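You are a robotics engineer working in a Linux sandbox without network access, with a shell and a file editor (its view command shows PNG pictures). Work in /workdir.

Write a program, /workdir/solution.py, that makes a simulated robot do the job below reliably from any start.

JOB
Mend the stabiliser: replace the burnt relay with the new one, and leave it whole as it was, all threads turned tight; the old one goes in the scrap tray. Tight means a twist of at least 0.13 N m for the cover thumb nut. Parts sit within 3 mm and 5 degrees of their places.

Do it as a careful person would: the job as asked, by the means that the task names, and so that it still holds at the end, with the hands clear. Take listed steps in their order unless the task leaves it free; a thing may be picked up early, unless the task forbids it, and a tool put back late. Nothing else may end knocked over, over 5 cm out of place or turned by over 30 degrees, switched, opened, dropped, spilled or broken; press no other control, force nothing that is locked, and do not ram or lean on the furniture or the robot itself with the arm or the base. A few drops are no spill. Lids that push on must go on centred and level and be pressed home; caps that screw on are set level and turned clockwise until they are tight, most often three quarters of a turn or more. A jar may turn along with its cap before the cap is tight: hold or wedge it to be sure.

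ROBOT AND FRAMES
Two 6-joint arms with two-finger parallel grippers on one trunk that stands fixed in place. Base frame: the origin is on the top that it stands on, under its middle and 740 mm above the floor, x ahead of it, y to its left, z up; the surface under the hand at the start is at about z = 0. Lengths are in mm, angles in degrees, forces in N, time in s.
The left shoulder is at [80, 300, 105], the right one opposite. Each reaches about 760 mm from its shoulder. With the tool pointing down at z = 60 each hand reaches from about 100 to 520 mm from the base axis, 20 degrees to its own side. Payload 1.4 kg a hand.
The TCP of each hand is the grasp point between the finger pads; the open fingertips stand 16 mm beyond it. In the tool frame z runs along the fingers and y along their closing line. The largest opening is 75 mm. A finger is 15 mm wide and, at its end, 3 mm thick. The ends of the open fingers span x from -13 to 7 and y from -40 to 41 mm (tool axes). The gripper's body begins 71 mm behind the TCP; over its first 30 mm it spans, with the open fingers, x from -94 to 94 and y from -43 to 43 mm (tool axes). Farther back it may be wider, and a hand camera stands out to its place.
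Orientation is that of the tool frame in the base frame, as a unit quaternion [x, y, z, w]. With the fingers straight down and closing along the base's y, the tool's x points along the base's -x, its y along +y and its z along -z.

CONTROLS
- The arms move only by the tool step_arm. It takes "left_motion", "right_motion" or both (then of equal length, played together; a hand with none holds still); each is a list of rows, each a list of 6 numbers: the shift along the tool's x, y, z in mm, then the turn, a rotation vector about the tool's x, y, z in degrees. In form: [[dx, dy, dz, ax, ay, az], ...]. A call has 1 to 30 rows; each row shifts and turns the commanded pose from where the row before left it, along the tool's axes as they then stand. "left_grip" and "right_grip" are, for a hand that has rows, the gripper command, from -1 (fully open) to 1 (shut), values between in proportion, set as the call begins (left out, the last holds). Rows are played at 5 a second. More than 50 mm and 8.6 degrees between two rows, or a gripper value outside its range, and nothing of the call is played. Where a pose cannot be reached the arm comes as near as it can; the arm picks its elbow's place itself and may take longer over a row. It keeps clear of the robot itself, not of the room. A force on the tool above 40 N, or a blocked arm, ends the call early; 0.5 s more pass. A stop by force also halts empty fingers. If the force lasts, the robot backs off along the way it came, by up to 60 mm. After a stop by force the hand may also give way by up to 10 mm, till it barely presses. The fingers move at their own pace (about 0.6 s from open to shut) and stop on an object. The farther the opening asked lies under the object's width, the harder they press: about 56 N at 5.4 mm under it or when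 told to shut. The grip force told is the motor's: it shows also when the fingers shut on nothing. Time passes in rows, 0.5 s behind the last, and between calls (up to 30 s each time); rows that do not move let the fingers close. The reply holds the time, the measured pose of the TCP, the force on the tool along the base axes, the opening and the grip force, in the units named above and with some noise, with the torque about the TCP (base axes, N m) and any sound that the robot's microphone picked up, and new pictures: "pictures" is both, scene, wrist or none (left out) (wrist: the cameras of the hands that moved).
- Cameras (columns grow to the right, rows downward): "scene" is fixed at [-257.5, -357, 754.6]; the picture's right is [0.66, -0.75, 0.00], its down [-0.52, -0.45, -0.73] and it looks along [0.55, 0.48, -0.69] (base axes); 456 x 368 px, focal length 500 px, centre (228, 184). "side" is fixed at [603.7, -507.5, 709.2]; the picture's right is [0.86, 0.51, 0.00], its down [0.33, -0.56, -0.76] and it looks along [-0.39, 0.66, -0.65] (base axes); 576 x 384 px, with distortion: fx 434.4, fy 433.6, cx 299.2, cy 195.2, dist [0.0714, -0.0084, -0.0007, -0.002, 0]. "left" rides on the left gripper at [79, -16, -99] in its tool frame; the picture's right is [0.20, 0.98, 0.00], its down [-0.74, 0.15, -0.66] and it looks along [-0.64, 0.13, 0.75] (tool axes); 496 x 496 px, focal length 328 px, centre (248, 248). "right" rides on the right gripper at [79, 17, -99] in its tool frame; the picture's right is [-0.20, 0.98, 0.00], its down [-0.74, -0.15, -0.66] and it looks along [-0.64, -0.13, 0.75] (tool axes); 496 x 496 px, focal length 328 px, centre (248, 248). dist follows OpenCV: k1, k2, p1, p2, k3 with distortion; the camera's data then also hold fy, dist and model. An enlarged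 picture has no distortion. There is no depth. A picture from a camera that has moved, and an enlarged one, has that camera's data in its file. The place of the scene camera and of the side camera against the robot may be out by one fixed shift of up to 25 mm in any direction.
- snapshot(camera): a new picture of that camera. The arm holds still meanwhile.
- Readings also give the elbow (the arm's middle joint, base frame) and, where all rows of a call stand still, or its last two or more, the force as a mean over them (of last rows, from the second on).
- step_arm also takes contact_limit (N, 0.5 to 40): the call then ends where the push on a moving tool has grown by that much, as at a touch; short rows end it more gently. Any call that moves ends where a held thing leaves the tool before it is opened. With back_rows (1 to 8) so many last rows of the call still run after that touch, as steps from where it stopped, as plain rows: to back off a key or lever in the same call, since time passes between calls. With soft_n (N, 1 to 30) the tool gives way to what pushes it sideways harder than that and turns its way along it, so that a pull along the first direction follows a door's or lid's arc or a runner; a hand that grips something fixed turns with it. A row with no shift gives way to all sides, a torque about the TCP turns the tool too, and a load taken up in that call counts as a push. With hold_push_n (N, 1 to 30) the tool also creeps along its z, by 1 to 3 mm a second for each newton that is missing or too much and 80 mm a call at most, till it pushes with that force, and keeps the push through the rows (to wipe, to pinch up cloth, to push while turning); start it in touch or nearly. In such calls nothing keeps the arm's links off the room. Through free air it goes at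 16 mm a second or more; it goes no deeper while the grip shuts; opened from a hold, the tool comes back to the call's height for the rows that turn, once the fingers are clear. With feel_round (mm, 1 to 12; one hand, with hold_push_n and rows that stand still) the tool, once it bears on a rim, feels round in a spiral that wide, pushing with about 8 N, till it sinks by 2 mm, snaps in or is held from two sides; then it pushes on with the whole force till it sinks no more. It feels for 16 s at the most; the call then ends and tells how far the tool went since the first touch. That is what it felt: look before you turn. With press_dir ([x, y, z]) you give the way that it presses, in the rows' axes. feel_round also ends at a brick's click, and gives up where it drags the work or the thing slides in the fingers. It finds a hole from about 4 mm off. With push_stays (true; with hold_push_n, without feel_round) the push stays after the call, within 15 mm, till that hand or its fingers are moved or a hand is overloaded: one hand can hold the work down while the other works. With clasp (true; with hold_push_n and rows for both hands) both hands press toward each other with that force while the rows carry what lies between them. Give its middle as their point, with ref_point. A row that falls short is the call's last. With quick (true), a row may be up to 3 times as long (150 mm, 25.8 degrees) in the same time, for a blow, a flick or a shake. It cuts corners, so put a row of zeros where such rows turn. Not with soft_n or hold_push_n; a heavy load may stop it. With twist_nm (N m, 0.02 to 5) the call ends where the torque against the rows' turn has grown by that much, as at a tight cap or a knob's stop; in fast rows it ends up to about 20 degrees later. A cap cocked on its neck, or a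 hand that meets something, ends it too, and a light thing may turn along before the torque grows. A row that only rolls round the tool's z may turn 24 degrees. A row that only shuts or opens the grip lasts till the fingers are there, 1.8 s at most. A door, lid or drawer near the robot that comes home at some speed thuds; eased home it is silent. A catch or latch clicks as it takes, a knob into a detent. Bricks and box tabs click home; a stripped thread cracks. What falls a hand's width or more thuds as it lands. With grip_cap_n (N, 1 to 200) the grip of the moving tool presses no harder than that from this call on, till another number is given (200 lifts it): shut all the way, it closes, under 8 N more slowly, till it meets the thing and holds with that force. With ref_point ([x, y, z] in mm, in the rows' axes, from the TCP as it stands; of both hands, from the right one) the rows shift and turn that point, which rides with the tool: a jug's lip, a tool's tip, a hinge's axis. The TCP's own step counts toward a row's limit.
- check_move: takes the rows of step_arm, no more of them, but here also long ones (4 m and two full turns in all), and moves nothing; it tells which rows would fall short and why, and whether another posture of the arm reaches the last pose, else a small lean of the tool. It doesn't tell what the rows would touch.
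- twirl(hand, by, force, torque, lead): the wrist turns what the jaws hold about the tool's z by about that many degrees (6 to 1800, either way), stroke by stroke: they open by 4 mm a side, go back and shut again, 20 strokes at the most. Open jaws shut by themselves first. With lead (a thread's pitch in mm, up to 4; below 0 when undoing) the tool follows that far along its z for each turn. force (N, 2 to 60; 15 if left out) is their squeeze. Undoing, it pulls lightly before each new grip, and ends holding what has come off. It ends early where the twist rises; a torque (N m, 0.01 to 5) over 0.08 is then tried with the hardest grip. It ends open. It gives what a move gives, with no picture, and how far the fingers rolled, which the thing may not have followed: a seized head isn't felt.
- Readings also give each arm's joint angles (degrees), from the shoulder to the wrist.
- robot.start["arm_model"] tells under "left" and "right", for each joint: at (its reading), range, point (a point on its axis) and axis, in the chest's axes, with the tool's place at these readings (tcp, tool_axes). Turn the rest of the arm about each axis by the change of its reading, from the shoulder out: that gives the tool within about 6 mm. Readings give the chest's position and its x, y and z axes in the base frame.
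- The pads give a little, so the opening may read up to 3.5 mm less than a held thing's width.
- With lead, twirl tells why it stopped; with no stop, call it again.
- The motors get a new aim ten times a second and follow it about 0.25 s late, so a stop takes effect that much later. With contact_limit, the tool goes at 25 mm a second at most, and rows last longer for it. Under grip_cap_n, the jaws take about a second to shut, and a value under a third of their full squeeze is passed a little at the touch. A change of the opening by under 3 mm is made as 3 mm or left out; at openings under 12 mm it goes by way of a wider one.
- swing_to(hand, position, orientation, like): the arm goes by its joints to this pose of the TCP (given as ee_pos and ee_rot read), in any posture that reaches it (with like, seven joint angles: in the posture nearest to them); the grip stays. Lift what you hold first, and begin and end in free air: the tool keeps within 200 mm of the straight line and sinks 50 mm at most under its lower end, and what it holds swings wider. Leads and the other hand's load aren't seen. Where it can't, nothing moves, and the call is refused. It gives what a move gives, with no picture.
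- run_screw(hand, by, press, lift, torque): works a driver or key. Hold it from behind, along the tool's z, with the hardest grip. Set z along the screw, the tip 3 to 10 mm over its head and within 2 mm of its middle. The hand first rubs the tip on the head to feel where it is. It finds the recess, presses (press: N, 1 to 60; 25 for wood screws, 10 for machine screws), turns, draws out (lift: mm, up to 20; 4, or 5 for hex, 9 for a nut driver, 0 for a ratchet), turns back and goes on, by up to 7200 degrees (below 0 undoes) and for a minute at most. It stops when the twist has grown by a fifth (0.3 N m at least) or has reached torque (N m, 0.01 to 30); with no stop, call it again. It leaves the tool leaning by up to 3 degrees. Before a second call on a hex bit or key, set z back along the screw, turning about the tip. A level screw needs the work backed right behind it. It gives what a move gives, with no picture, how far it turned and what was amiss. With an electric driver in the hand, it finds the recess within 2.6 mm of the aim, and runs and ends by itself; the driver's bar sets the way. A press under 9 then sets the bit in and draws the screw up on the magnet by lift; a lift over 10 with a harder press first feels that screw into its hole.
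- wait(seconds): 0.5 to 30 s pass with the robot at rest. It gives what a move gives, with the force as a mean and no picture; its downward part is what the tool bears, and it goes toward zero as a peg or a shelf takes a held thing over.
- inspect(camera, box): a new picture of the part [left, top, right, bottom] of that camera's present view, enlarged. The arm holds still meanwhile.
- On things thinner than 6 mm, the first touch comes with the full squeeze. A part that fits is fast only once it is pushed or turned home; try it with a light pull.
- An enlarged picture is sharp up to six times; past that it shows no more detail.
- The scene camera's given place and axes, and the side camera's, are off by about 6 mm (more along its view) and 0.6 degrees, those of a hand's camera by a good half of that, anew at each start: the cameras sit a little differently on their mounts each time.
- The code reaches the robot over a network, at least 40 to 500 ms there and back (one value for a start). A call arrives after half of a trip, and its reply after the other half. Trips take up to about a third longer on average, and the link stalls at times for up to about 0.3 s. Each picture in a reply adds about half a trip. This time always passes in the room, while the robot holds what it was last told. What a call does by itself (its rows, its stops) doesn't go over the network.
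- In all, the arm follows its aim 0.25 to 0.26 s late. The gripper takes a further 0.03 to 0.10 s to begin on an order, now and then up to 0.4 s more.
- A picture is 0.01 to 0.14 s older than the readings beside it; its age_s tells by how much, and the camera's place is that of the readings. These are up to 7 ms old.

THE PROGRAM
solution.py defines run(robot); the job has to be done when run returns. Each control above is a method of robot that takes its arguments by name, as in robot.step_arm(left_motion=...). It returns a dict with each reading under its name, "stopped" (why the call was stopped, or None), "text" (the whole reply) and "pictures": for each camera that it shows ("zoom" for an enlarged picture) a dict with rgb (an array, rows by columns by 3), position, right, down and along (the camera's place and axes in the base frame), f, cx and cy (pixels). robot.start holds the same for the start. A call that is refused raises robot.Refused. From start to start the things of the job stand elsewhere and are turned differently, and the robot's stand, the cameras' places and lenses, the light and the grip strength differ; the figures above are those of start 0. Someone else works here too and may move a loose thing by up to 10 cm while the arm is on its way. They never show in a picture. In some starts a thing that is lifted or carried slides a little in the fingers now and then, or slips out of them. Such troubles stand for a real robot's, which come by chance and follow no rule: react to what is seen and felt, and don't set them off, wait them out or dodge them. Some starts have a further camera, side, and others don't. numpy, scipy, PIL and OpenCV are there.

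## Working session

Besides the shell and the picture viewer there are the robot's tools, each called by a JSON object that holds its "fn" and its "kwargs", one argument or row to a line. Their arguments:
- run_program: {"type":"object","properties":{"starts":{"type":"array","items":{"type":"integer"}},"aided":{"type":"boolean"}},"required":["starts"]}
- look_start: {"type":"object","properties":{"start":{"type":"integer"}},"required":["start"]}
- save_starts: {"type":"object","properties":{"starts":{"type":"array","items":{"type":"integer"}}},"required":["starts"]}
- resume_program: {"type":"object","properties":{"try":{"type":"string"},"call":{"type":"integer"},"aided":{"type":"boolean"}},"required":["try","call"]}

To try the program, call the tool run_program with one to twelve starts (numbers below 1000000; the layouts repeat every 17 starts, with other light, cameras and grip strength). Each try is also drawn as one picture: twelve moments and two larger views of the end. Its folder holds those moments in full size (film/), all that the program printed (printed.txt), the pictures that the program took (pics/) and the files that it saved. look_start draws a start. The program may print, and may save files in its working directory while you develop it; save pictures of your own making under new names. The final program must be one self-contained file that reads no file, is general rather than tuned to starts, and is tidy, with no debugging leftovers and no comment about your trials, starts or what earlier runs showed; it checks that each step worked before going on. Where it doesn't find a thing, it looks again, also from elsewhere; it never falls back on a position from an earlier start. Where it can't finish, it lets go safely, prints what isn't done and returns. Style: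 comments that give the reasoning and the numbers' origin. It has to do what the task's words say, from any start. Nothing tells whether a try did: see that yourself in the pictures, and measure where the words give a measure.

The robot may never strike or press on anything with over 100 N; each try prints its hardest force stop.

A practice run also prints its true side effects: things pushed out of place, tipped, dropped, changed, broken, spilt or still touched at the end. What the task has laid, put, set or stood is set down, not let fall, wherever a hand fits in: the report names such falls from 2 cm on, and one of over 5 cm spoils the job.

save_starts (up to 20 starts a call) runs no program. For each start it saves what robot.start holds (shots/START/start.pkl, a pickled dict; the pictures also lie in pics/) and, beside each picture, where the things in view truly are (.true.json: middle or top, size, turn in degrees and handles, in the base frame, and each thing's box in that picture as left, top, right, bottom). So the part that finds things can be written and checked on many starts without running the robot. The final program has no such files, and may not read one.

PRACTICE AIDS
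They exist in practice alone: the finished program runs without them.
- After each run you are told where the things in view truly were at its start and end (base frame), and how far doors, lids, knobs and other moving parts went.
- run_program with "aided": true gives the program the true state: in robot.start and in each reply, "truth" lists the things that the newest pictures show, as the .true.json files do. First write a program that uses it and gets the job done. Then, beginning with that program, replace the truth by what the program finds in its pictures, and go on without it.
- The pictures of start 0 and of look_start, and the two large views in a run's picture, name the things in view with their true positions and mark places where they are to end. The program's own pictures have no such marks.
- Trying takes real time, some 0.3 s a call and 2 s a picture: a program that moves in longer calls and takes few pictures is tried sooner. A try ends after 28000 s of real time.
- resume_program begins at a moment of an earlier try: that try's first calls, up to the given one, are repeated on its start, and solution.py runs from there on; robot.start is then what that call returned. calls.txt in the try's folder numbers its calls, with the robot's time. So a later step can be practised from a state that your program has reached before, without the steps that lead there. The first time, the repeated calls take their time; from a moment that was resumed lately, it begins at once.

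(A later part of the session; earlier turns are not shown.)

```bash
cd /workdir && ls -la . src x | head -120 && wc -l src/* && cat mk.sh
```

```text
.:
total 94516
drwxr-xr-x 11 agent agent     4096 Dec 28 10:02 .
drwxr-xr-x 22 root  root      4096 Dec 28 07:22 ..
-rw-r--r--  1 agent agent      457 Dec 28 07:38 M.pkl
drwxr-xr-x  2 agent agent     4096 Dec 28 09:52 __pycache__
-rw-r--r--  1 agent agent   354498 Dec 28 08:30 cal.pkl
-rw-r--r--  1 agent agent     3806 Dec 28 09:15 dev.py
-rw-r--r--  1 agent agent     1344 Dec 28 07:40 finger.pkl
-rw-r--r--  1 agent agent     1860 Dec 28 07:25 kin.py
-rwxr-xr-x  1 agent agent      111 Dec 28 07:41 mk.sh
-rw-r--r--  1 agent agent      718 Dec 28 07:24 mont.py
-rw-r--r--  1 agent agent      312 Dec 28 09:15 off.py
drwxr-xr-x  3 agent agent     4096 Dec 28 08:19 old
drwxr-xr-x  2 agent agent     4096 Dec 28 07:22 pics
-rw-r--r--  1 agent agent 95966735 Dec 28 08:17 relayviews.pkl
drwxr-xr-x 43 agent agent     4096 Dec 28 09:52 runs
drwxr-xr-x 19 agent agent     4096 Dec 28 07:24 shots
-rw-r--r--  1 agent agent    63698 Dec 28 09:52 solution.py
drwxr-xr-x  2 agent agent     4096 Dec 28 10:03 src
drwxr-xr-x  3 agent agent     4096 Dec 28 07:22 start0
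-rw-r--r--  1 agent agent     1050 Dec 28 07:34 t1.py
-rw-r--r--  1 agent agent     2205 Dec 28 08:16 t10.py
-rw-r--r--  1 agent agent     1936 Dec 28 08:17 t11.py
-rw-r--r--  1 agent agent      483 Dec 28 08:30 t12.py
-rw-r--r--  1 agent agent      744 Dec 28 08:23 t13.py
-rw-r--r--  1 agent agent      957 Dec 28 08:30 t14.py
-rw-r--r--  1 agent agent     2502 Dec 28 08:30 t15.py
-rw-r--r--  1 agent agent     2306 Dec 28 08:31 t16.py
-rw-r--r--  1 agent agent     1448 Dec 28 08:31 t17.py
-rw-r--r--  1 agent agent     1034 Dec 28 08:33 t18.py
-rw-r--r--  1 agent agent      229 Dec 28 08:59 t19.py
-rw-r--r--  1 agent agent   175395 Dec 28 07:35 t2.pkl
-rw-r--r--  1 agent agent      715 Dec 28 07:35 t2.py
-rw-r--r--  1 agent agent      921 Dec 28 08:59 t20.py
-rw-r--r--  1 agent agent     1676 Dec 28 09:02 t21.py
-rw-r--r--  1 agent agent      637 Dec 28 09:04 t22.py
-rw-r--r--  1 agent agent     1046 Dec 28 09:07 t23.py
-rw-r--r--  1 agent agent     1036 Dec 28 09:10 t24.py
-rw-r--r--  1 agent agent      857 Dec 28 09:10 t25.py
-rw-r--r--  1 agent agent     1314 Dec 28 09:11 t26.py
-rw-r--r--  1 agent agent      419 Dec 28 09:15 t27.py
-rw-r--r--  1 agent agent     1823 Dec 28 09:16 t28.py
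-rw-r--r--  1 agent agent      372 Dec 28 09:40 t29.py
-rw-r--r--  1 agent agent     1891 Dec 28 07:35 t3.py
-rw-r--r--  1 agent agent      376 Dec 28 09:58 t30.py
-rw-r--r--  1 agent agent      860 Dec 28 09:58 t31.py
-rw-r--r--  1 agent agent     1322 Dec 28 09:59 t32.py
-rw-r--r--  1 agent agent     1411 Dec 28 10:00 t33.py
-rw-r--r--  1 agent agent      728 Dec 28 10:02 t34.py
-rw-r--r--  1 agent agent     1424 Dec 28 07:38 t4.py
-rw-r--r--  1 agent agent     1039 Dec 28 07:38 t5.py
-rw-r--r--  1 agent agent      563 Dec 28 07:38 t6.py
-rw-r--r--  1 agent agent     2919 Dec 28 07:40 t7.py
-rw-r--r--  1 agent agent     1211 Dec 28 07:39 t8.py
-rw-r--r--  1 agent agent      116 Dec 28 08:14 t9.py
drwxr-xr-x  2 agent agent     4096 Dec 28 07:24 v
-rw-r--r--  1 agent agent      896 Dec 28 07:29 viz.py
drwxr-xr-x  2 agent agent     4096 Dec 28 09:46 x

src:
total 108
drwxr-xr-x  2 agent agent  4096 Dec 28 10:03 .
drwxr-xr-x 11 agent agent  4096 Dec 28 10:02 ..
-rw-r--r--  1 agent agent  2647 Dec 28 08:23 a_geom.py
-rw-r--r--  1 agent agent 12719 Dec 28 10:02 b_vision.py
-rw-r--r--  1 agent agent  8996 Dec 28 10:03 c_shapes.py
-rw-r--r--  1 agent agent  3701 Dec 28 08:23 d_chain.py
-rw-r--r--  1 agent agent  4136 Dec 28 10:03 e_room.py
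-rw-r--r--  1 agent agent 19415 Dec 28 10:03 f_arm.py
-rw-r--r--  1 agent agent 13158 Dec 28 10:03 g_eyes.py
-rw-r--r--  1 agent agent  8068 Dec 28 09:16 g_hands.py
-rw-r--r--  1 agent agent  4453 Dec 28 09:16 k_relay.py
-rw-r--r--  1 agent agent  1575 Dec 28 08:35 z_dbg.py

x:
total 96
drwxr-xr-x  2 agent agent 4096 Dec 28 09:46 .
drwxr-xr-x 11 agent agent 4096 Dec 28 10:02 ..
-rw-r--r--  1 agent agent 1910 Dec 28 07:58 common.py
-rw-r--r--  1 agent agent  851 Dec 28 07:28 e1.py
-rw-r--r--  1 agent agent 1687 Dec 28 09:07 e10.py
-rw-r--r--  1 agent agent  734 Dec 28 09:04 e11.py
-rw-r--r--  1 agent agent  729 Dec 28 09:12 e12.py
-rw-r--r--  1 agent agent 1228 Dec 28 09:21 e13.py
-rw-r--r--  1 agent agent 1396 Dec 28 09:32 e14.py
-rw-r--r--  1 agent agent 1208 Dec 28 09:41 e15.py
-rw-r--r--  1 agent agent 1945 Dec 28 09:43 e16.py
-rw-r--r--  1 agent agent 1491 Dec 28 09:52 e17.py
-rw-r--r--  1 agent agent 1648 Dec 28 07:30 e2.py
-rw-r--r--  1 agent agent 1708 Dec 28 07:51 e3.py
-rw-r--r--  1 agent agent 1523 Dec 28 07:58 e4.py
-rw-r--r--  1 agent agent 1627 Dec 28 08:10 e5.py
-rw-r--r--  1 agent agent 1090 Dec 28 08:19 e6.py
-rw-r--r--  1 agent agent  992 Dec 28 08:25 e7.py
-rw-r--r--  1 agent agent  215 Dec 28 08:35 e8.py
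-rw-r--r--  1 agent agent 1182 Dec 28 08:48 e9.py
-rw-r--r--  1 agent agent 6505 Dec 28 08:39 j1.py
-rw-r--r--  1 agent agent 1304 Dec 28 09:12 j2.py
-rw-r--r--  1 agent agent 2458 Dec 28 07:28 lib0.py
   94 src/a_geom.py
  261 src/b_vision.py
  176 src/c_shapes.py
   69 src/d_chain.py
  100 src/e_room.py
  376 src/f_arm.py
  255 src/g_eyes.py
  169 src/g_hands.py
   87 src/k_relay.py
   24 src/z_dbg.py
 1611 total
#!/bin/bash
cd /workdir; cat src/[a-y]_*.py src/z_dbg.py "$@" > solution.py; python3 -m py_compile solution.py
```

```bash
cd /workdir && cat src/a_geom.py src/b_vision.py
```

```text
import cv2
import numpy as np
from scipy import ndimage
from scipy.optimize import least_squares
from scipy.spatial.transform import Rotation

# ---------------------------------------------------------------- geometry
# Poses are 4 x 4 matrices, lengths are in mm and angles in degrees. Most of these helpers also
# take whole arrays, so that thousands of poses can be weighed at once.

EX, EY, EZ = np.eye(3)
norm, inv = np.linalg.norm, np.linalg.inv


def unit(v):
    v = np.asarray(v, float)
    return v / (norm(v, axis=-1, keepdims=True) + 1e-12)


def vector(x=0.0, y=0.0, z=0.0):
    return np.stack(np.broadcast_arrays(x, y, z), -1).astype(float)


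def grid(*axes):
    """Every combination of the values, as one flat array for each axis."""
    return [a.ravel().astype(float) for a in np.meshgrid(*axes, indexing="ij")]


def turn(v):
    v = np.radians(np.asarray(v, float))
    return Rotation.from_rotvec(v.reshape(-1, 3)).as_matrix().reshape(v.shape + (3,))


def rotvec(R):
    R = np.asarray(R)[..., :3, :3]
    return np.degrees(Rotation.from_matrix(R.reshape(-1, 3, 3)).as_rotvec()).reshape(R.shape[:-1])


def pose(p=(0, 0, 0), R=np.eye(3)):
    p, R = np.asarray(p, float), np.asarray(R)[..., :3, :3]
    T = np.zeros(np.broadcast_shapes(p.shape[:-1], R.shape[:-2]) + (4, 4))
    T[..., :3, :3], T[..., :3, 3], T[..., 3, 3] = R, p, 1
    return T


def place(T):
    return T[..., :3, 3]


def shift(x=0.0, y=0.0, z=0.0):
    return pose(vector(x, y, z))


def spin(x=0.0, y=0.0, z=0.0):
    return pose(R=turn(vector(x, y, z)))


def screw(d):
    """The pose with the shift d[:3] and the rotation vector d[3:]."""
    d = np.asarray(d, float)
    return pose(d[..., :3], turn(d[..., 3:]))


def unscrew(T):
    return np.concatenate([place(T), rotvec(T)], -1)


def carry(T, X):
    X = np.asarray(X, float)
    return X @ np.swapaxes(T[..., :3, :3], -1, -2) + (T[..., None, :3, 3] if X.ndim > 1 else place(T))


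def heading(v):
    return np.degrees(np.arctan2(v[..., 1], v[..., 0]))


def bearing(angle):
    return vector(np.cos(np.radians(angle)), np.sin(np.radians(angle)))


def wrap(angle, period=360.0):
    return (angle + period / 2) % period - period / 2


def between(a, b):
    return np.degrees(np.arccos(np.clip((unit(a) * unit(b)).sum(-1), -1, 1)))


def corners(low, high, bevel=0.0):
    """The corners of a box; with bevel, those of a box whose edges are cut back by that much."""
    middle, half = np.add(high, low) / 2, np.subtract(high, low) / 2
    signs = vector(*grid(*[(-1, 1)] * 3))
    return np.vstack([middle + signs * (half - bevel * (1 - axis)) for axis in np.eye(3)[:3 if bevel else 1]])


# ------------------------------------------------------- pictures and edges

class View:
    """A picture with its pinhole camera; T takes camera axes to the base frame."""

    def __init__(self, picture):
        self.rgb = cv2.GaussianBlur(picture["rgb"].astype(np.float32), (0, 0), 0.6)
        self.h, self.w = self.rgb.shape[:2]
        self.f = picture["f"]
        # The given centre counts from the picture's corner, numpy from the first pixel's middle.
        self.c = np.array([picture["cx"], picture["cy"]]) - 0.5
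        if picture.get("dist") is not None:
            K = np.array([[self.f, 0, self.c[0]], [0, picture.get("fy", self.f), self.c[1]], [0, 0, 1]])
            square = K.copy()
            square[1, 1] = self.f
            self.rgb = cv2.undistort(self.rgb, K, np.array(picture["dist"], float), None, square)
        axes = np.array([picture["right"], picture["down"], picture["along"]], float).T
        self.T = pose(picture["position"], Rotation.from_matrix(axes).as_matrix())
        self.hidden = np.zeros((self.h, self.w), np.uint8)

    def pixel(self, Xc):
        return Xc[..., :2] / np.maximum(Xc[..., 2:], 1e-3) * self.f + self.c

    def project(self, X):
        return self.pixel(carry(inv(self.T), X))

    def ray(self, uv):
        d = (np.asarray(uv, float) - self.c) / self.f
        return np.concatenate([d, np.ones(d.shape[:-1] + (1,))], -1) @ self.T[:3, :3].T

    def on_level(self, uv, z):
        d = self.ray(uv)
        return self.T[:3, 3] + d * ((z - self.T[2, 3]) / np.minimum(d[..., 2:], -1e-6))

    def shows(self, uv, margin=2):
        u, v = uv[..., 0], uv[..., 1]
        ok = (u > margin) & (v > margin) & (u < self.w - 1 - margin) & (v < self.h - 1 - margin)
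        return ok & (self.hidden[np.clip(v, 0, self.h - 1).astype(int), np.clip(u, 0, self.w - 1).astype(int)] == 0)

    def hide(self, X):
        """Marks what lies within the outline of the points X, or within a third of a degree of it."""
        outline = cv2.convexHull(np.int32(np.clip(self.project(X), -5000, 5000)))
        cv2.fillConvexPoly(self.hidden, outline, 1)
        cv2.polylines(self.hidden, [outline], True, 1, 2 * int(self.f / 164) + 1)

    def colour(self, uv):
        uv = np.asarray(uv, np.float32)
        flat = uv.reshape(-1, uv.shape[-2], 2) if uv.ndim > 2 else uv.reshape(-1, 1, 2)
        out = cv2.remap(self.rgb, flat[..., 0], flat[..., 1], cv2.INTER_LINEAR, borderMode=cv2.BORDER_REPLICATE)
        return out.reshape(uv.shape[:-1] + (3,))


# What an edge's inner side has more of than its outer side, as weights on the logarithms of red,
# green and blue. Ratios of colours don't change with the light's strength or the camera's cast.
ANY = (0.0, 0.0, 0.0)
BLUE = (-0.9, 0.0, 0.9)
YELLOW = (0.7, 0.2, -0.9)
RED = (1.2, -1.2, 0.0)
DARK = (-0.4, -0.4, -0.4)
LIGHT = (0.4, 0.4, 0.4)
WHITE = (-0.3, 0.0, 1.0)


def edge(points, tangents, inward, cue=ANY, weight=1.0):
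    """Edge samples as rows: place, direction, a way to the inner side, colour cue, weight."""
    n = len(points)
    columns = [points, unit(tangents), unit(inward), cue]
    return np.c_[tuple(np.broadcast_to(c, (n, 3)) for c in columns) + (np.full(n, weight),)]


def line(a, b, inward=EZ, cue=ANY, weight=1.0, step=4.0):
    a, b = np.asarray(a, float), np.asarray(b, float)
    n = max(2, int(norm(b - a) / step))
    return edge(a + np.outer((np.arange(n) + 0.5) / n, b - a), b - a, inward, cue, weight)


def frame(low, high, z, cue, step):
    """A level rectangle."""
    points = vector(*np.array([low, (high[0], low[1]), high, (low[0], high[1])]).T, z)
    return np.vstack([line(a, b, np.cross(EZ, b - a), cue, 1, step) for a, b in zip(points, np.roll(points, -1, 0))])


def ring(centre, radius, cue=ANY, weight=1.0, n=24):
    """A level circle."""
    out = bearing(np.arange(n) * 360 / n)
    return edge(centre + radius * out, np.cross(EZ, out), -out, cue, weight)


def rod(eye, centre, radius, low, high, cue=ANY, weight=1.0, step=3.0):
    """The two outlines of an upright cylinder."""
    gap = np.r_[eye[:2] - centre[:2], 0]
    angle = np.degrees(np.arccos(min(1.0, radius / max(norm(gap), 1e-6))))
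    sides = [bearing(heading(gap) + s * angle) for s in (-1, 1)]
    foot = np.r_[centre[:2], 0]
    return np.vstack([line(foot + radius * s + low * EZ, foot + radius * s + high * EZ, -s, cue, weight, step)
                      for s in sides])


def block(eye, low, high, cue=ANY, weight=1.0, crease=0.5, step=4.0, skip=()):
    """The edges of a box that show from eye: outlines with the cue, creases with none.
    skip names faces, as (axis, 0 or 1), whose edges are left out."""
    corner = np.array([low, high], float)
    faces = [(a, s) for a in range(3) for s in (0, 1)]
    seen = {(a, s): (eye[a] - corner[s, a]) * (2 * s - 1) > 0 for a, s in faces}
    rows = [np.zeros((0, 13))]
    for f in faces:
        for g in faces:
            if f[0] < g[0] and (seen[f] or seen[g]) and f not in skip and g not in skip:
                ends = corner.copy()
                ends[:, f[0]], ends[:, g[0]] = corner[f[1], f[0]], corner[g[1], g[0]]
                inward = np.eye(3)[f[0]] * (1 - 2 * f[1]) + np.eye(3)[g[0]] * (1 - 2 * g[1])
                if seen[f] != seen[g]:
                    rows.append(line(*ends, inward, cue, weight, step))
                elif crease:
                    rows.append(line(*ends, inward, ANY, weight * crease, step))
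    return np.vstack(rows)


def drum(centre, radius, low, high):
    """Points around both ends of an upright cylinder."""
    angle, z = grid(np.arange(0, 360, 10), (low, high))
    return centre + radius * bearing(angle) + vector(z=z)


def outline(eye, points, cue=ANY, weight=1.0, step=4.0):
    """The outline, as seen from eye, of the convex body that has these corners."""
    middle = points.mean(0)
    flat = (points - eye) @ np.linalg.svd((middle - eye)[None])[2].T
    loop = points[cv2.convexHull(np.float32(1000 * flat[:, 1:] / flat[:, :1]), returnPoints=False).ravel()]
    sides = np.roll(loop, -1, 0) - loop
    run = np.r_[0, np.cumsum(norm(sides, axis=1))]
    at = np.arange(step / 2, run[-1], step)
    k = np.searchsorted(run, at) - 1
    samples = loop[k] + unit(sides[k]) * (at - run[k])[:, None]
    return edge(samples, sides[k], middle - samples, cue, weight)


def blocked(points, eye, boxes):
    """Which of the points have one of the boxes (low, high) in their line of sight."""
    d = eye - points[:, None]
    d = np.where(abs(d) < 1e-9, 1e-9, d)
    low, high = np.array(boxes, float).transpose(1, 0, 2)
    a, b = (low + 0.2 - points[:, None]) / d, (high - 0.2 - points[:, None]) / d
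    enter, leave = np.minimum(a, b).max(2), np.maximum(a, b).min(2)
    return ((enter < leave) & (leave > 0) & (enter < 1)).any(1)


def unhidden(edges, eye, *boxes):
    return edges[~blocked(edges[:, :3], eye, boxes)]


def apart(edges, eye, *boxes):
    """The samples that have none of the boxes before them or behind them."""
    edges = unhidden(edges, eye, *boxes)
    return unhidden(edges, 2 * edges[:, None, :3] - eye, *boxes)


def edge_profiles(view, T, edges, reach):
    """For an object at T in camera axes: how much each sample's surroundings look like its edge,
    up to reach pixels to either side, and how the sample moves with a screw of the object."""
    X = carry(T, edges[:, :3])
    uv = view.pixel(X)
    along = view.pixel(X + 0.01 * edges[:, 3:6] @ T[:3, :3].T) - uv
    keep = (X[:, 2] > 20) & view.shows(uv) & (norm(along, axis=1) * X[:, 2] > 0.002 * view.f)
    edges, X, uv, along = edges[keep], X[keep], uv[keep], unit(along[keep])
    if not len(edges):
        return None
    normal = along[:, ::-1] * [1, -1]
    inward = view.pixel(X + 0.01 * edges[:, 6:9] @ T[:3, :3].T) - uv
    normal *= np.where((normal * inward).sum(1) < 0, -1, 1)[:, None]
    at = uv[:, None] + np.arange(-reach - 1, reach + 2)[None, :, None] * normal[:, None]
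    strip = sum(view.colour(at + k * along[:, None]) for k in (-1.5, 0, 1.5)) / 3
    slope = (strip[:, 2:] - strip[:, :-2]) / 2
    # Adding 12 grey levels keeps the grain of dark parts from counting as contrast.
    contrast = slope / (ndimage.uniform_filter1d(strip, 7, axis=1)[:, 1:-1] + 12)
    cue = edges[:, None, 9:12]
    score = np.where(cue.any(2), (contrast * cue).sum(2), np.sqrt((contrast ** 2).mean(2)))
    score = np.maximum(score, 0) * view.shows(at[:, 1:-1], 1)
    g = np.c_[normal, -(normal * X[:, :2]).sum(1) / X[:, 2]] * (view.f / X[:, 2:]) @ T[:3, :3]
    J = np.c_[g, np.cross(edges[:, :3], g) * np.pi / 180]
    return score, norm(slope, axis=2), J, edges[:, 12], uv, normal


def edge_offsets(score, steep, gate):
    """The best edge near each sample: its offset in pixels and how far it can be trusted."""
    n, width = score.shape
    rows, offsets = np.arange(n), np.arange(width) - width // 2
    strength = score / (score + 0.05)
    peak = np.zeros_like(score, bool)
    peak[:, 2:-2] = (score[:, 2:-2] >= score[:, 1:-3]) & (score[:, 2:-2] > score[:, 3:-1])
    merit = peak * strength * np.exp(-0.5 * (offsets / gate) ** 2)
    k = np.clip(merit.argmax(1), 2, width - 3)
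    trust = np.where((merit.max(1) > 0) & (score[rows, k] > 0.012), strength[rows, k], 0.0)
    # The place comes from the plain slope, which doesn't lean to the darker side as contrast does.
    k = k - 1 + np.stack([steep[rows, k + i] for i in (-1, 0, 1)], 1).argmax(1)
    a, b, c = (steep[rows, k + i] for i in (-1, 0, 1))
    return offsets[k] + np.clip(0.5 * (a - c) / np.minimum(a - 2 * b + c, -1e-6), -0.7, 0.7), trust


class Fit:
    """An object's pose T with the share of its edges that were found there (quality), their
    number, and the covariance of a screw applied in the object's own axes."""

    def __init__(self, T, quality=0.0, count=0, cov=None):
        self.T, self.quality, self.count, self.cov = T, quality, count, cov


def fit_edges(views, shape, T, spread, search=True):
    """Moves the pose T until the edges shape(eye) lie on edges in the views.
    spread holds the pose's uncertainty: six standard deviations, or their covariance."""
    spread = np.asarray(spread, float)
    cov = np.diag(spread ** 2) if spread.ndim == 1 else spread
    root = np.linalg.cholesky(cov + 1e-8 * np.eye(6))
    start = T

    def gather(reach):
        parts = []
        for view in views:
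            local = inv(view.T) @ T
            parts.append(edge_profiles(view, local, shape(inv(local)[:3, 3]), reach))
        parts = [p for p in parts if p is not None]
        return [np.concatenate(c) for c in zip(*parts)] if parts else None

    found = gather(6)
    if found is None:
        return Fit(T)
    if search:
        # The offsets are nearly linear in the screw, so thousands of poses can be scored by
        # looking up profiles taken once. The profiles get sharper as the swarm contracts.
        rng = np.random.default_rng(0)
        reach = int(np.clip(3 * np.median(norm(found[2] @ root, axis=1)) + 6, 8, 110))
        score, _, J, weight = gather(reach)[:4]
        strength, A, rows = score / (score + 0.05), J @ root, np.arange(len(J))[:, None]
        swarm = rng.normal(size=(3000, 6)) * 1.2
        for blur in np.geomspace(max(reach / 9, 1.5), 1.0, 9):
            ramp = np.exp(-0.5 * (np.arange(-int(3 * blur), int(3 * blur) + 1) / blur) ** 2)
            near = np.exp(ndimage.grey_dilation(np.log(strength + 1e-3), structure=np.log(ramp)[None]))
            near[:, [0, -1]] = 0.15
            index = np.clip(np.rint(A @ swarm.T) + reach, 0, 2 * reach).astype(int)
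            merit = weight @ near[rows, index] / weight.sum() - 0.003 * (swarm ** 2).sum(1)
            elite = swarm[np.argsort(-merit)[:40]]
            jitter = np.linalg.cholesky(inv(A.T @ A / len(A) / (0.55 * blur) ** 2 + 4 * np.eye(6)))
            swarm = np.vstack([elite, np.repeat(elite, 30, 0) + rng.normal(size=(1200, 6)) @ jitter.T])
        T = T @ screw(root @ elite[0])
    for gate in (4.0, 3.0, 2.0, 1.5, 1.5):
        found = gather(10)
        if found is None:
            return Fit(T)
        score, steep, J, weight = found[:4]
        offset, trust = edge_offsets(score, steep, gate)
        prior, step = inv(root @ root.T), np.zeros(6)
        for _ in range(5):
            # Neighbouring samples err alike, so each counts as if it were good to 1 pixel only.
            w = weight * trust / (1 + ((offset - J @ step) / (0.4 * gate)) ** 2) ** 2
            H = J.T @ (w[:, None] * J) + prior
            step = np.linalg.solve(H, J.T @ (w * offset) - prior @ unscrew(inv(start) @ T))
        T = T @ screw(step)
    good = (trust > 0) & (abs(offset - J @ step) < 1.2)
    return Fit(T, weight[good].sum() / weight.sum(), int(good.sum()), inv(H))
```

```bash
cd /workdir && cat src/c_shapes.py src/d_chain.py src/e_room.py
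```

```text
# ------------------------------------------------------------------ shapes
# Sizes were measured by fitting these outlines to many pictures. The stabiliser's frame lies on
# the table under its middle; x points from its front panel to its back, y along its length.

COVER_BOX = ((-60.9, -93, 45.6), (60.9, 93, 122))
HANDLE_BOX = ((-6.8, -40.5, 140), (6.8, 40.5, 152))
STUDS = (vector(-36, 72), vector(36, -72))
COVER_TOP, HOLE_RADIUS, STUD_TOP, NUT_HEIGHT, NUT_RADIUS = 122.0, 4.3, 133.0, 12.9, 11.2
NUT_BOXES = (((-10, -10, 0), (10, 10, NUT_HEIGHT)),)
CHASSIS_BOX = ((-64, -96, 6), (64, 96, 46))
CORE_BOX = ((-6.6, -6.7, 46), (22.6, 58.5, 103.4))
COIL_BOX = ((-24, 8, 54), (40, 44, 94))
SOCKET, SOCKET_RADIUS, SOCKET_TOP = vector(-12, -46), 17.0, 62.0
# A relay's frame lies in the underside of its square flange; z leads away from the pins, and the
# key faces -x. Pressed home, it is turned like the stabiliser.
SEAT = pose(SOCKET + 66 * EZ)
RELAY_MIDDLE, RELAY_TOP, PIN_TIP = 15.2, 48.4, -17.9
RELAY_BOXES = (((-17.5, -17.5, 0), (17.5, 17.5, RELAY_TOP)), ((-10, -10, PIN_TIP), (10, 10, 0)))
HOLDER_BOX = ((-30, -30, 0), (30, 30, 20))
# The leaflet stands like a tent. Its frame lies in the middle of its foot, with y up the printed
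# face, which leans back by 20 degrees, and z out of it.
LEAFLET, LEAFLET_LEAN = (420.0, 282.0), spin(z=-90) @ spin(x=70)


def cover_shape(eye, nuts=()):
    """The cover, with these of its two nuts screwed down on it."""
    rows = [block(eye, *COVER_BOX, BLUE, 1, 0.4, step=5)]
    for i, stud in enumerate(STUDS):
        rows.append(ring(stud + (COVER_TOP + NUT_HEIGHT) * EZ, NUT_RADIUS, YELLOW) if i in nuts else
                    ring(stud + COVER_TOP * EZ, HOLE_RADIUS, DARK, 1, 12))
    handle = outline(eye, corners(*HANDLE_BOX, 2), np.negative(BLUE), 0.5, 5)
    return np.vstack([unhidden(np.vstack(rows), eye, HANDLE_BOX), handle])


def chassis_shape(eye):
    socket = drum(SOCKET, SOCKET_RADIUS, 46, SOCKET_TOP)
    studs = [rod(eye, s, 3.9, 48, 118, YELLOW) for s in STUDS] + [rod(eye, s, 2.7, 124, 131, LIGHT, 1, 2) for s in STUDS]
    rows = np.vstack([outline(eye, corners(*CHASSIS_BOX, 2), ANY), outline(eye, socket, DARK, 1, 1.5), *studs])
    core = outline(eye, corners(*CORE_BOX, 1), DARK, 0.7)
    return unhidden(np.vstack([unhidden(rows, eye, CORE_BOX), core]), eye, COIL_BOX)


def relay_shape(eye, new=True):
    """The new relay has a clear amber case with a red coil in it, the burnt one a dark case.
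    Flange, boss and spigot are all black, so their edges show only against other things."""
    flange_box, case_box = ((-17.4, -17.4, 0), (17.4, 17.4, 4.4)), ((-17.5, -17.5, 4.4), RELAY_BOXES[0][1])
    plug_boxes = ((-14.5, -8, -4), (14.5, 8, 0)), ((-8, -14.5, -4), (8, 14.5, 0)), RELAY_BOXES[1]
    case = outline(eye, corners(*RELAY_BOXES[0], 1.9), YELLOW if new else DARK, 1, 2)
    flange = outline(eye, corners(*flange_box, 0.6), DARK, 1, 2)
    boss = outline(eye, drum(0, 14.7, -3.9, 0), DARK, 1, 2)
    spigot = outline(eye, drum(0, 3.7, PIN_TIP, -4), DARK, 1, 1.2)
    rows = [unhidden(case[case[:, 2] > 6], eye, flange_box), unhidden(flange[flange[:, 2] >= 2], eye, case_box),
            apart(unhidden(flange[flange[:, 2] < 2], eye, case_box), eye, *plug_boxes),
            apart(np.vstack([boss[boss[:, 2] < -0.3], spigot[spigot[:, 2] < -15]]), eye, flange_box, case_box)]
    if new:
        rows.append(unhidden(rod(eye, 4 * EX, 8.8, 10, 32, RED, 0.5, 2), eye, flange_box))
    if unit(eye - RELAY_TOP * EZ)[2] > 0.2:
        # On the top a white mark points to the key; the new relay also has a white label there.
        rows.append(frame((-15.5, -2), (-8.5, 2), RELAY_TOP, WHITE, 1.0))
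        if new:
            rows.append(frame((-5.2, -14), (11.8, 14), RELAY_TOP, WHITE, 2.0))
    return np.vstack(rows)


def burnt_shape(eye):
    return relay_shape(eye, False)


def holder_shape(eye):
    return np.vstack([outline(eye, corners(*HOLDER_BOX), RED, 1, 3), ring(20 * EZ, 11, DARK)])


def tray_shape(eye):
    return outline(eye, np.vstack([drum(vector(41 * x, 51 * y), 9, 0, 25) for x in (-1, 1) for y in (-1, 1)]), RED)


def nut_shape(eye):
    """A thumb nut, with the origin in the middle of its underside."""
    return np.vstack([outline(eye, drum(0, NUT_RADIUS, 4, NUT_HEIGHT), YELLOW, 1, 1.5),
                      ring(NUT_HEIGHT * EZ, 3.0, DARK, 0.7, 12)])


def leaflet_shape(eye):
    return frame((-LEAFLET[0] / 2, 0), (LEAFLET[0] / 2, LEAFLET[1]), 0, LIGHT, 8)


NUTS = ("first nut", "second nut")
SHAPES = {"chassis": chassis_shape, "cover": cover_shape, "first nut": nut_shape, "second nut": nut_shape,
          "new relay": relay_shape, "burnt relay": burnt_shape, "holder": holder_shape, "tray": tray_shape}
# What the hands have to keep clear of.
BOXES = {
    "chassis": [((-67, -96, 0), (64, 96, 46)), CORE_BOX, COIL_BOX, (SOCKET + [-16, -16, 46], SOCKET + [16, 16, 62])]
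    + [(stud + [-3.5, -3.5, 46], stud + [3.5, 3.5, STUD_TOP]) for stud in STUDS]
    + [(post + [-4, -4, 46], post + [4, 4, 73]) for post in vector(*grid((-54, 54), (-86, 86)))],
    "cover": [COVER_BOX, ((-7, -41, 122), (7, 41, 152))],
    "first nut": NUT_BOXES,
    "second nut": NUT_BOXES,
    "new relay": RELAY_BOXES,
    "burnt relay": RELAY_BOXES,
    "holder": [HOLDER_BOX],
    "tray": [((-50, -60, 0), (50, 60, 4)), ((-50, -60, 0), (-46, 60, 25)), ((46, -60, 0), (50, 60, 25)),
             ((-50, -60, 0), (50, -56, 25)), ((-50, 56, 0), (50, 60, 25))],
}
# Colours against the grey table: the logarithms of red over green, of blue over green and of the
# brightness, as their usual values and how far they scatter.
TINTS = {
    "chassis": ((0.05, -0.2, 0.6), (0.1, 0.12, 0.3)),
    "cover": ((-0.42, 0.27, -0.3), (0.17, 0.15, 0.5)),
    "first nut": ((0.24, -1.0, -0.3), (0.15, 0.35, 0.5)),
    "second nut": ((0.24, -1.0, -0.3), (0.15, 0.35, 0.5)),
    "new relay": ((0.55, -0.55, -1.0), (0.33, 0.25, 0.5)),
    "burnt relay": ((0.2, -0.12, -1.0), (0.13, 0.12, 0.4)),
    "holder": ((0.6, 0.22, 0.25), (0.22, 0.13, 0.5)),
    "tray": ((1.4, -0.18, -0.5), (0.35, 0.15, 0.5)),
}


def middle(name, T):
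    return carry(T, np.mean(BOXES[name][0], 0))


def size(name):
    """The radius of a ball around the thing's middle that holds it."""
    points = np.reshape(BOXES[name], (-1, 3))
    return norm(points - np.mean(BOXES[name][0], 0), axis=1).max()


def stances(name):
    """The poses that a thing may rest in on a level top, with its middle over the origin."""
    if "relay" in name:
        lying = spin(z=np.arange(0, 360, 30)) @ shift(z=17.5) @ spin(x=-90) @ shift(z=-RELAY_MIDDLE)
        return np.concatenate([lying, spin(z=[0, 30, 60]) @ shift(z=RELAY_TOP) @ spin(x=180)])
    alike = {"chassis": 360, "cover": 180, "tray": 180, "holder": 90}.get(name, 1)
    return spin(z=np.arange(-alike // 2, alike // 2, 22.5)) @ shift(z=-BOXES[name][0][0][2])


# The fingers' outlines as the left hand's camera sees them (the right hand is its mirror image):
# which finger, whether the edge is its back, and the two ends as x, way out from the pad, z.
FINGER_EDGES = (
    (-1, True, (5.48, 2.75, 15.85), (5.47, 7.16, -8.82)),
    (-1, True, (5.77, 6.35, -8.81), (5.7, 24.55, -52.14)),
    (-1, False, (-4.68, -0.91, 15.08), (-57.56, 2.64, -39.87)),
    (1, True, (5.86, 3.3, 12.45), (5.84, 8.75, -17.3)),
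    (1, True, (6.08, 9.79, -17.29), (5.66, 22.49, -46.64)),
    (1, False, (-5.57, -0.48, 15.27), (-51.94, 2.43, -35.44)),
    (1, False, (7.16, 0.16, 15.61), (-4.59, 0.13, 15.84)),
)
# Hulls that hide things from the camera: a finger (as above) and the rail that carries both.
FINGER_HULLS = (
    ((7.3, -1, 17.5), (-6, -1, 17.5), (7.3, 3.5, 17.5), (-6, 3.5, 17.5), (7.3, 9, -13), (7.3, -1, -13), (-31, 0, -13)),
    ((7.3, 8, -11), (7.3, -1, -11), (-29, 0, -11), (7.3, 28, -55), (7.3, 0, -55), (-73, 2, -55), (-73, 28, -55)),
)
RAIL_BOX = ((-90, -60, -74), (14, 60, -70))
# Balls (x, y, z, radius) that fill a finger, and the rest of the hand with its camera.
FINGER_BALLS = ((5, 1.5, 14, 2.5), (-3, 1.5, 14, 2.5), (4, 3, 0, 4), (-14, 3, 0, 4.5), (2, 5, -15, 7), (-24, 5, -15, 8),
                (-1, 8, -32, 11), (-20, 8, -32, 11), (-38, 8, -32, 12), (-6, 12, -54, 17), (-33, 12, -54, 17),
                (-58, 12, -54, 17), (-80, 12, -59, 17))
HAND_BALLS = np.array([(x, y, -86, 24) for x in (-8, -44, -80) for y in (-40, 0, 40)]
                      + [(-44, 0, -125, 42), (84, -16, -106, 25), (50, -14, -116, 15), (15, -10, -126, 15)], float)


def finger_points(points, finger, opening, mirror):
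    points = np.array(points, float)
    points[:, 1] = mirror * finger * (points[:, 1] + opening / 2)
    return points


def finger_shape(opening, mirror):
    rows = []
    for finger, back, a, b in FINGER_EDGES:
        a, b = finger_points([a, b], finger, opening, mirror)
        inward = mirror * finger * (-EY if back else EY)
        rows.append(line(a + 0.1 * (b - a), b - 0.1 * (b - a), inward, DARK, 1, 1.5 if b[2] > -20 else 3))
    return np.vstack(rows)


# -------------------------------------------------------------- kinematics

def tool_pose(p, yaw, tilt=0.0, roll=0.0):
    """Fingers down at p, tipped by tilt towards the heading yaw and rolled about themselves."""
    return pose(p) @ spin(z=yaw) @ spin(y=180 - np.asarray(tilt)) @ spin(z=roll)


class Chain:
    """An arm's geometry: a turret, three joints that pitch, one that swings the hand sideways and
    one that rolls it. The last two axes meet in the wrist, so the joints can be solved directly."""

    def __init__(self, start, side):
        model = start["arm_model"][side]
        self.joints = [i for i, (low, high) in enumerate(model["range"]) if high > low]
        chest = pose(start["chest position"], np.array(start["chest axes"]).T)
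        self.home = np.array(model["at"])[self.joints]
        self.low, self.high = np.array(model["range"])[self.joints].T
        self.points = points = carry(chest, np.array(model["point"])[self.joints])
        self.axes = axes = unit(np.array(model["axis"])[self.joints] @ chest[:3, :3].T)
        self.tool = chest @ pose(model["tcp"], turn(rotvec(np.array(model["tool_axes"]).T)))
        self.base = points[0] * [1, 1, 0]
        self.twists = np.zeros((6, 4, 4))
        self.twists[:, :3, :3] = np.cross(np.eye(3), axes[:, None])
        self.twists[:, :3, 3] = np.cross(points, axes)
        self.wrist = points[5] + axes[5] * ((points[4] - points[5]) @ axes[5])
        self.lengths = norm(np.diff([*points[1:4], self.wrist], axis=0), axis=1)
        self.signs = np.sign([axes[0, 2], 1, 1, 1, axes[4] @ np.cross(self.tool[:3, 2], axes[3]),
                              axes[5] @ self.tool[:3, 2]])
        self.offsets = self.home - self.signs * self.angles(self.tool)[0]

    def links(self, q):
        """What the joint angles q do to each link, from where it is in the model's own posture."""
        a = np.radians(q - self.home)[..., None, None]
        steps = np.eye(4) + np.sin(a) * self.twists + (1 - np.cos(a)) * (self.twists @ self.twists)
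        links = [steps[..., 0, :, :]]
        for j in range(1, 6):
            links.append(links[-1] @ steps[..., j, :, :])
        return links

    def forward(self, q):
        return self.links(q)[5] @ self.tool

    def angles(self, T):
        """The six angles of the posture with the elbow up, and by how many mm the arm is too short."""
        wrist, z = carry(T @ inv(self.tool), self.wrist), T[..., :3, 2]
        yaw = heading(wrist - self.base)
        out, across = bearing(yaw), bearing(yaw + 90)
        swing = np.arcsin(np.clip((z * across).sum(-1), -1, 1))
        pitch = np.arctan2((z * out).sum(-1), z[..., 2]) % (2 * np.pi)
        upper, fore, last = self.lengths
        r = norm((wrist - self.base)[..., :2], axis=-1) - last * np.sin(pitch)
        r = r - norm((self.points[1] - self.base)[:2])
        h = wrist[..., 2] - last * np.cos(pitch) - self.points[1, 2]
        span = np.hypot(r, h)
        elbow = np.arccos(np.clip((span ** 2 - upper ** 2 - fore ** 2) / (2 * upper * fore), -1, 1))
        shoulder = np.arctan2(r, h) - np.arctan2(fore * np.sin(elbow), upper + fore * np.cos(elbow))
        roll = np.arctan2((T[..., :3, 0] * across).sum(-1), (T[..., :3, 1] * across).sum(-1))
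        angles = np.degrees([shoulder, elbow, pitch - shoulder - elbow, swing, roll])
        return np.stack([yaw, *angles], -1), np.maximum(span - upper - fore, 0)

    def backward(self, T):
        angles, short = self.angles(T)
        return self.offsets + self.signs * angles, short

    def slack(self, q):
        """How many degrees the joint nearest to its end stop has left."""
        return np.minimum(q - self.low, self.high - q).min(-1)


# --------------------------------------------------------------- obstacles

class Stuck(Exception):
    """A step that can't be finished; the text tells what went wrong."""


class Lost(Stuck):
    """A thing isn't where it was thought to be."""

    def __init__(self, name, why):
        super().__init__(f"the {name} {why}")
        self.name = name


def beads(a, b, first, last, n):
    """n balls (x, y, z, radius) from a to b, their radius going from first to last."""
    return np.linspace([*a, first], [*b, last], n)


def balls_of(boxes, wanted):
    """Balls of about that radius which together fill the boxes."""
    out = []
    for low, high in boxes:
        extent = np.subtract(high, low)
        radius = min(wanted, extent.min() / 2)
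        axes = [np.linspace(a + radius, b - radius, int(np.ceil((b - a - 2 * radius) / (1.5 * wanted))) + 1)
                for a, b in zip(low, high)]
        centres = vector(*grid(*axes))
        out.append(np.c_[centres, np.full(len(centres), 1.25 * radius)])
    return np.vstack(out)


def carry_balls(T, balls):
    centres = carry(T, balls[:, :3])
    return np.concatenate([centres, np.broadcast_to(balls[:, 3:], centres.shape[:-1] + (1,))], -1)


def ball_gap(a, b):
    """The least gap between two sets of balls."""
    A, B = a[..., :3], b[..., :3]
    square = (A ** 2).sum(-1)[..., None] + (B ** 2).sum(-1)[..., None, :] - 2 * A @ np.swapaxes(B, -1, -2)
    return (np.sqrt(np.maximum(square, 0)) - a[..., 3:] - b[..., None, :, 3]).min((-1, -2))


class Room:
    """What stands on the table, by name: each thing is a pose and some boxes in its own axes."""

    def __init__(self):
        self.things, self.arms = {}, []

    def __getitem__(self, name):
        return self.things[name][0]

    def __contains__(self, name):
        return name in self.things

    def put(self, name, T, boxes=None):
        self.things[name] = (T, np.array(BOXES[name] if boxes is None else boxes, float))

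    def take(self, name):
        self.things.pop(name, None)

    def gap(self, balls, skip=()):
        """The least gap between the balls and any thing; below 0 where they meet."""
        gap = np.full(balls.shape[:-1], np.inf) if "table" in skip else balls[..., 2].copy()
        for name, (T, boxes) in self.things.items():
            if name not in skip:
                X = carry(inv(T), balls[..., :3])
                for low, high in boxes:
                    x, y, z = (np.maximum(low[k] - X[..., k], X[..., k] - high[k]) for k in range(3))
                    outside = np.sqrt(np.maximum(x, 0) ** 2 + np.maximum(y, 0) ** 2 + np.maximum(z, 0) ** 2)
                    gap = np.minimum(gap, outside + np.minimum(np.maximum(np.maximum(x, y), z), 0))
        return (gap - balls[..., 3]).min(-1)

    def top(self, points):
        """The points, which lie on the table, raised to the top of whatever stands there."""
        tops = points.copy()
        for name, (T, boxes) in self.things.items():
            if name in BOXES and T[2, 2] > 0.99:
                X = carry(inv(T), points)[..., :2]
                for low, high in boxes:
                    within = ((X > low[:2]) & (X < high[:2])).all(-1)
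                    tops[within, 2] = np.maximum(tops[within, 2], T[2, 3] + high[2])
        return tops

    def in_sight(self, points, eye, skip=(), looker=None):
        """Which of the points show from eye past the things and the arms. What the looker's own
        hand hides is marked in its pictures."""
        clear = np.ones(len(points), bool)
        for name, (T, boxes) in self.things.items():
            if name not in skip:
                clear &= ~blocked(carry(inv(T), points), carry(inv(T), eye), boxes)
        for arm in self.arms:
            *links, hand, load = arm.bulk_now()
            balls = np.vstack([*links, load] + [hand] * (arm is not looker))
            along = unit(points - eye) @ (balls[:, :3] - eye).T
            met = ((balls[:, :3] - eye) ** 2).sum(1) - along ** 2 < balls[:, 3] ** 2
            clear &= ~(met & (along > 0) & (along < norm(points - eye, axis=1)[:, None])).any(1)
        return clear
```

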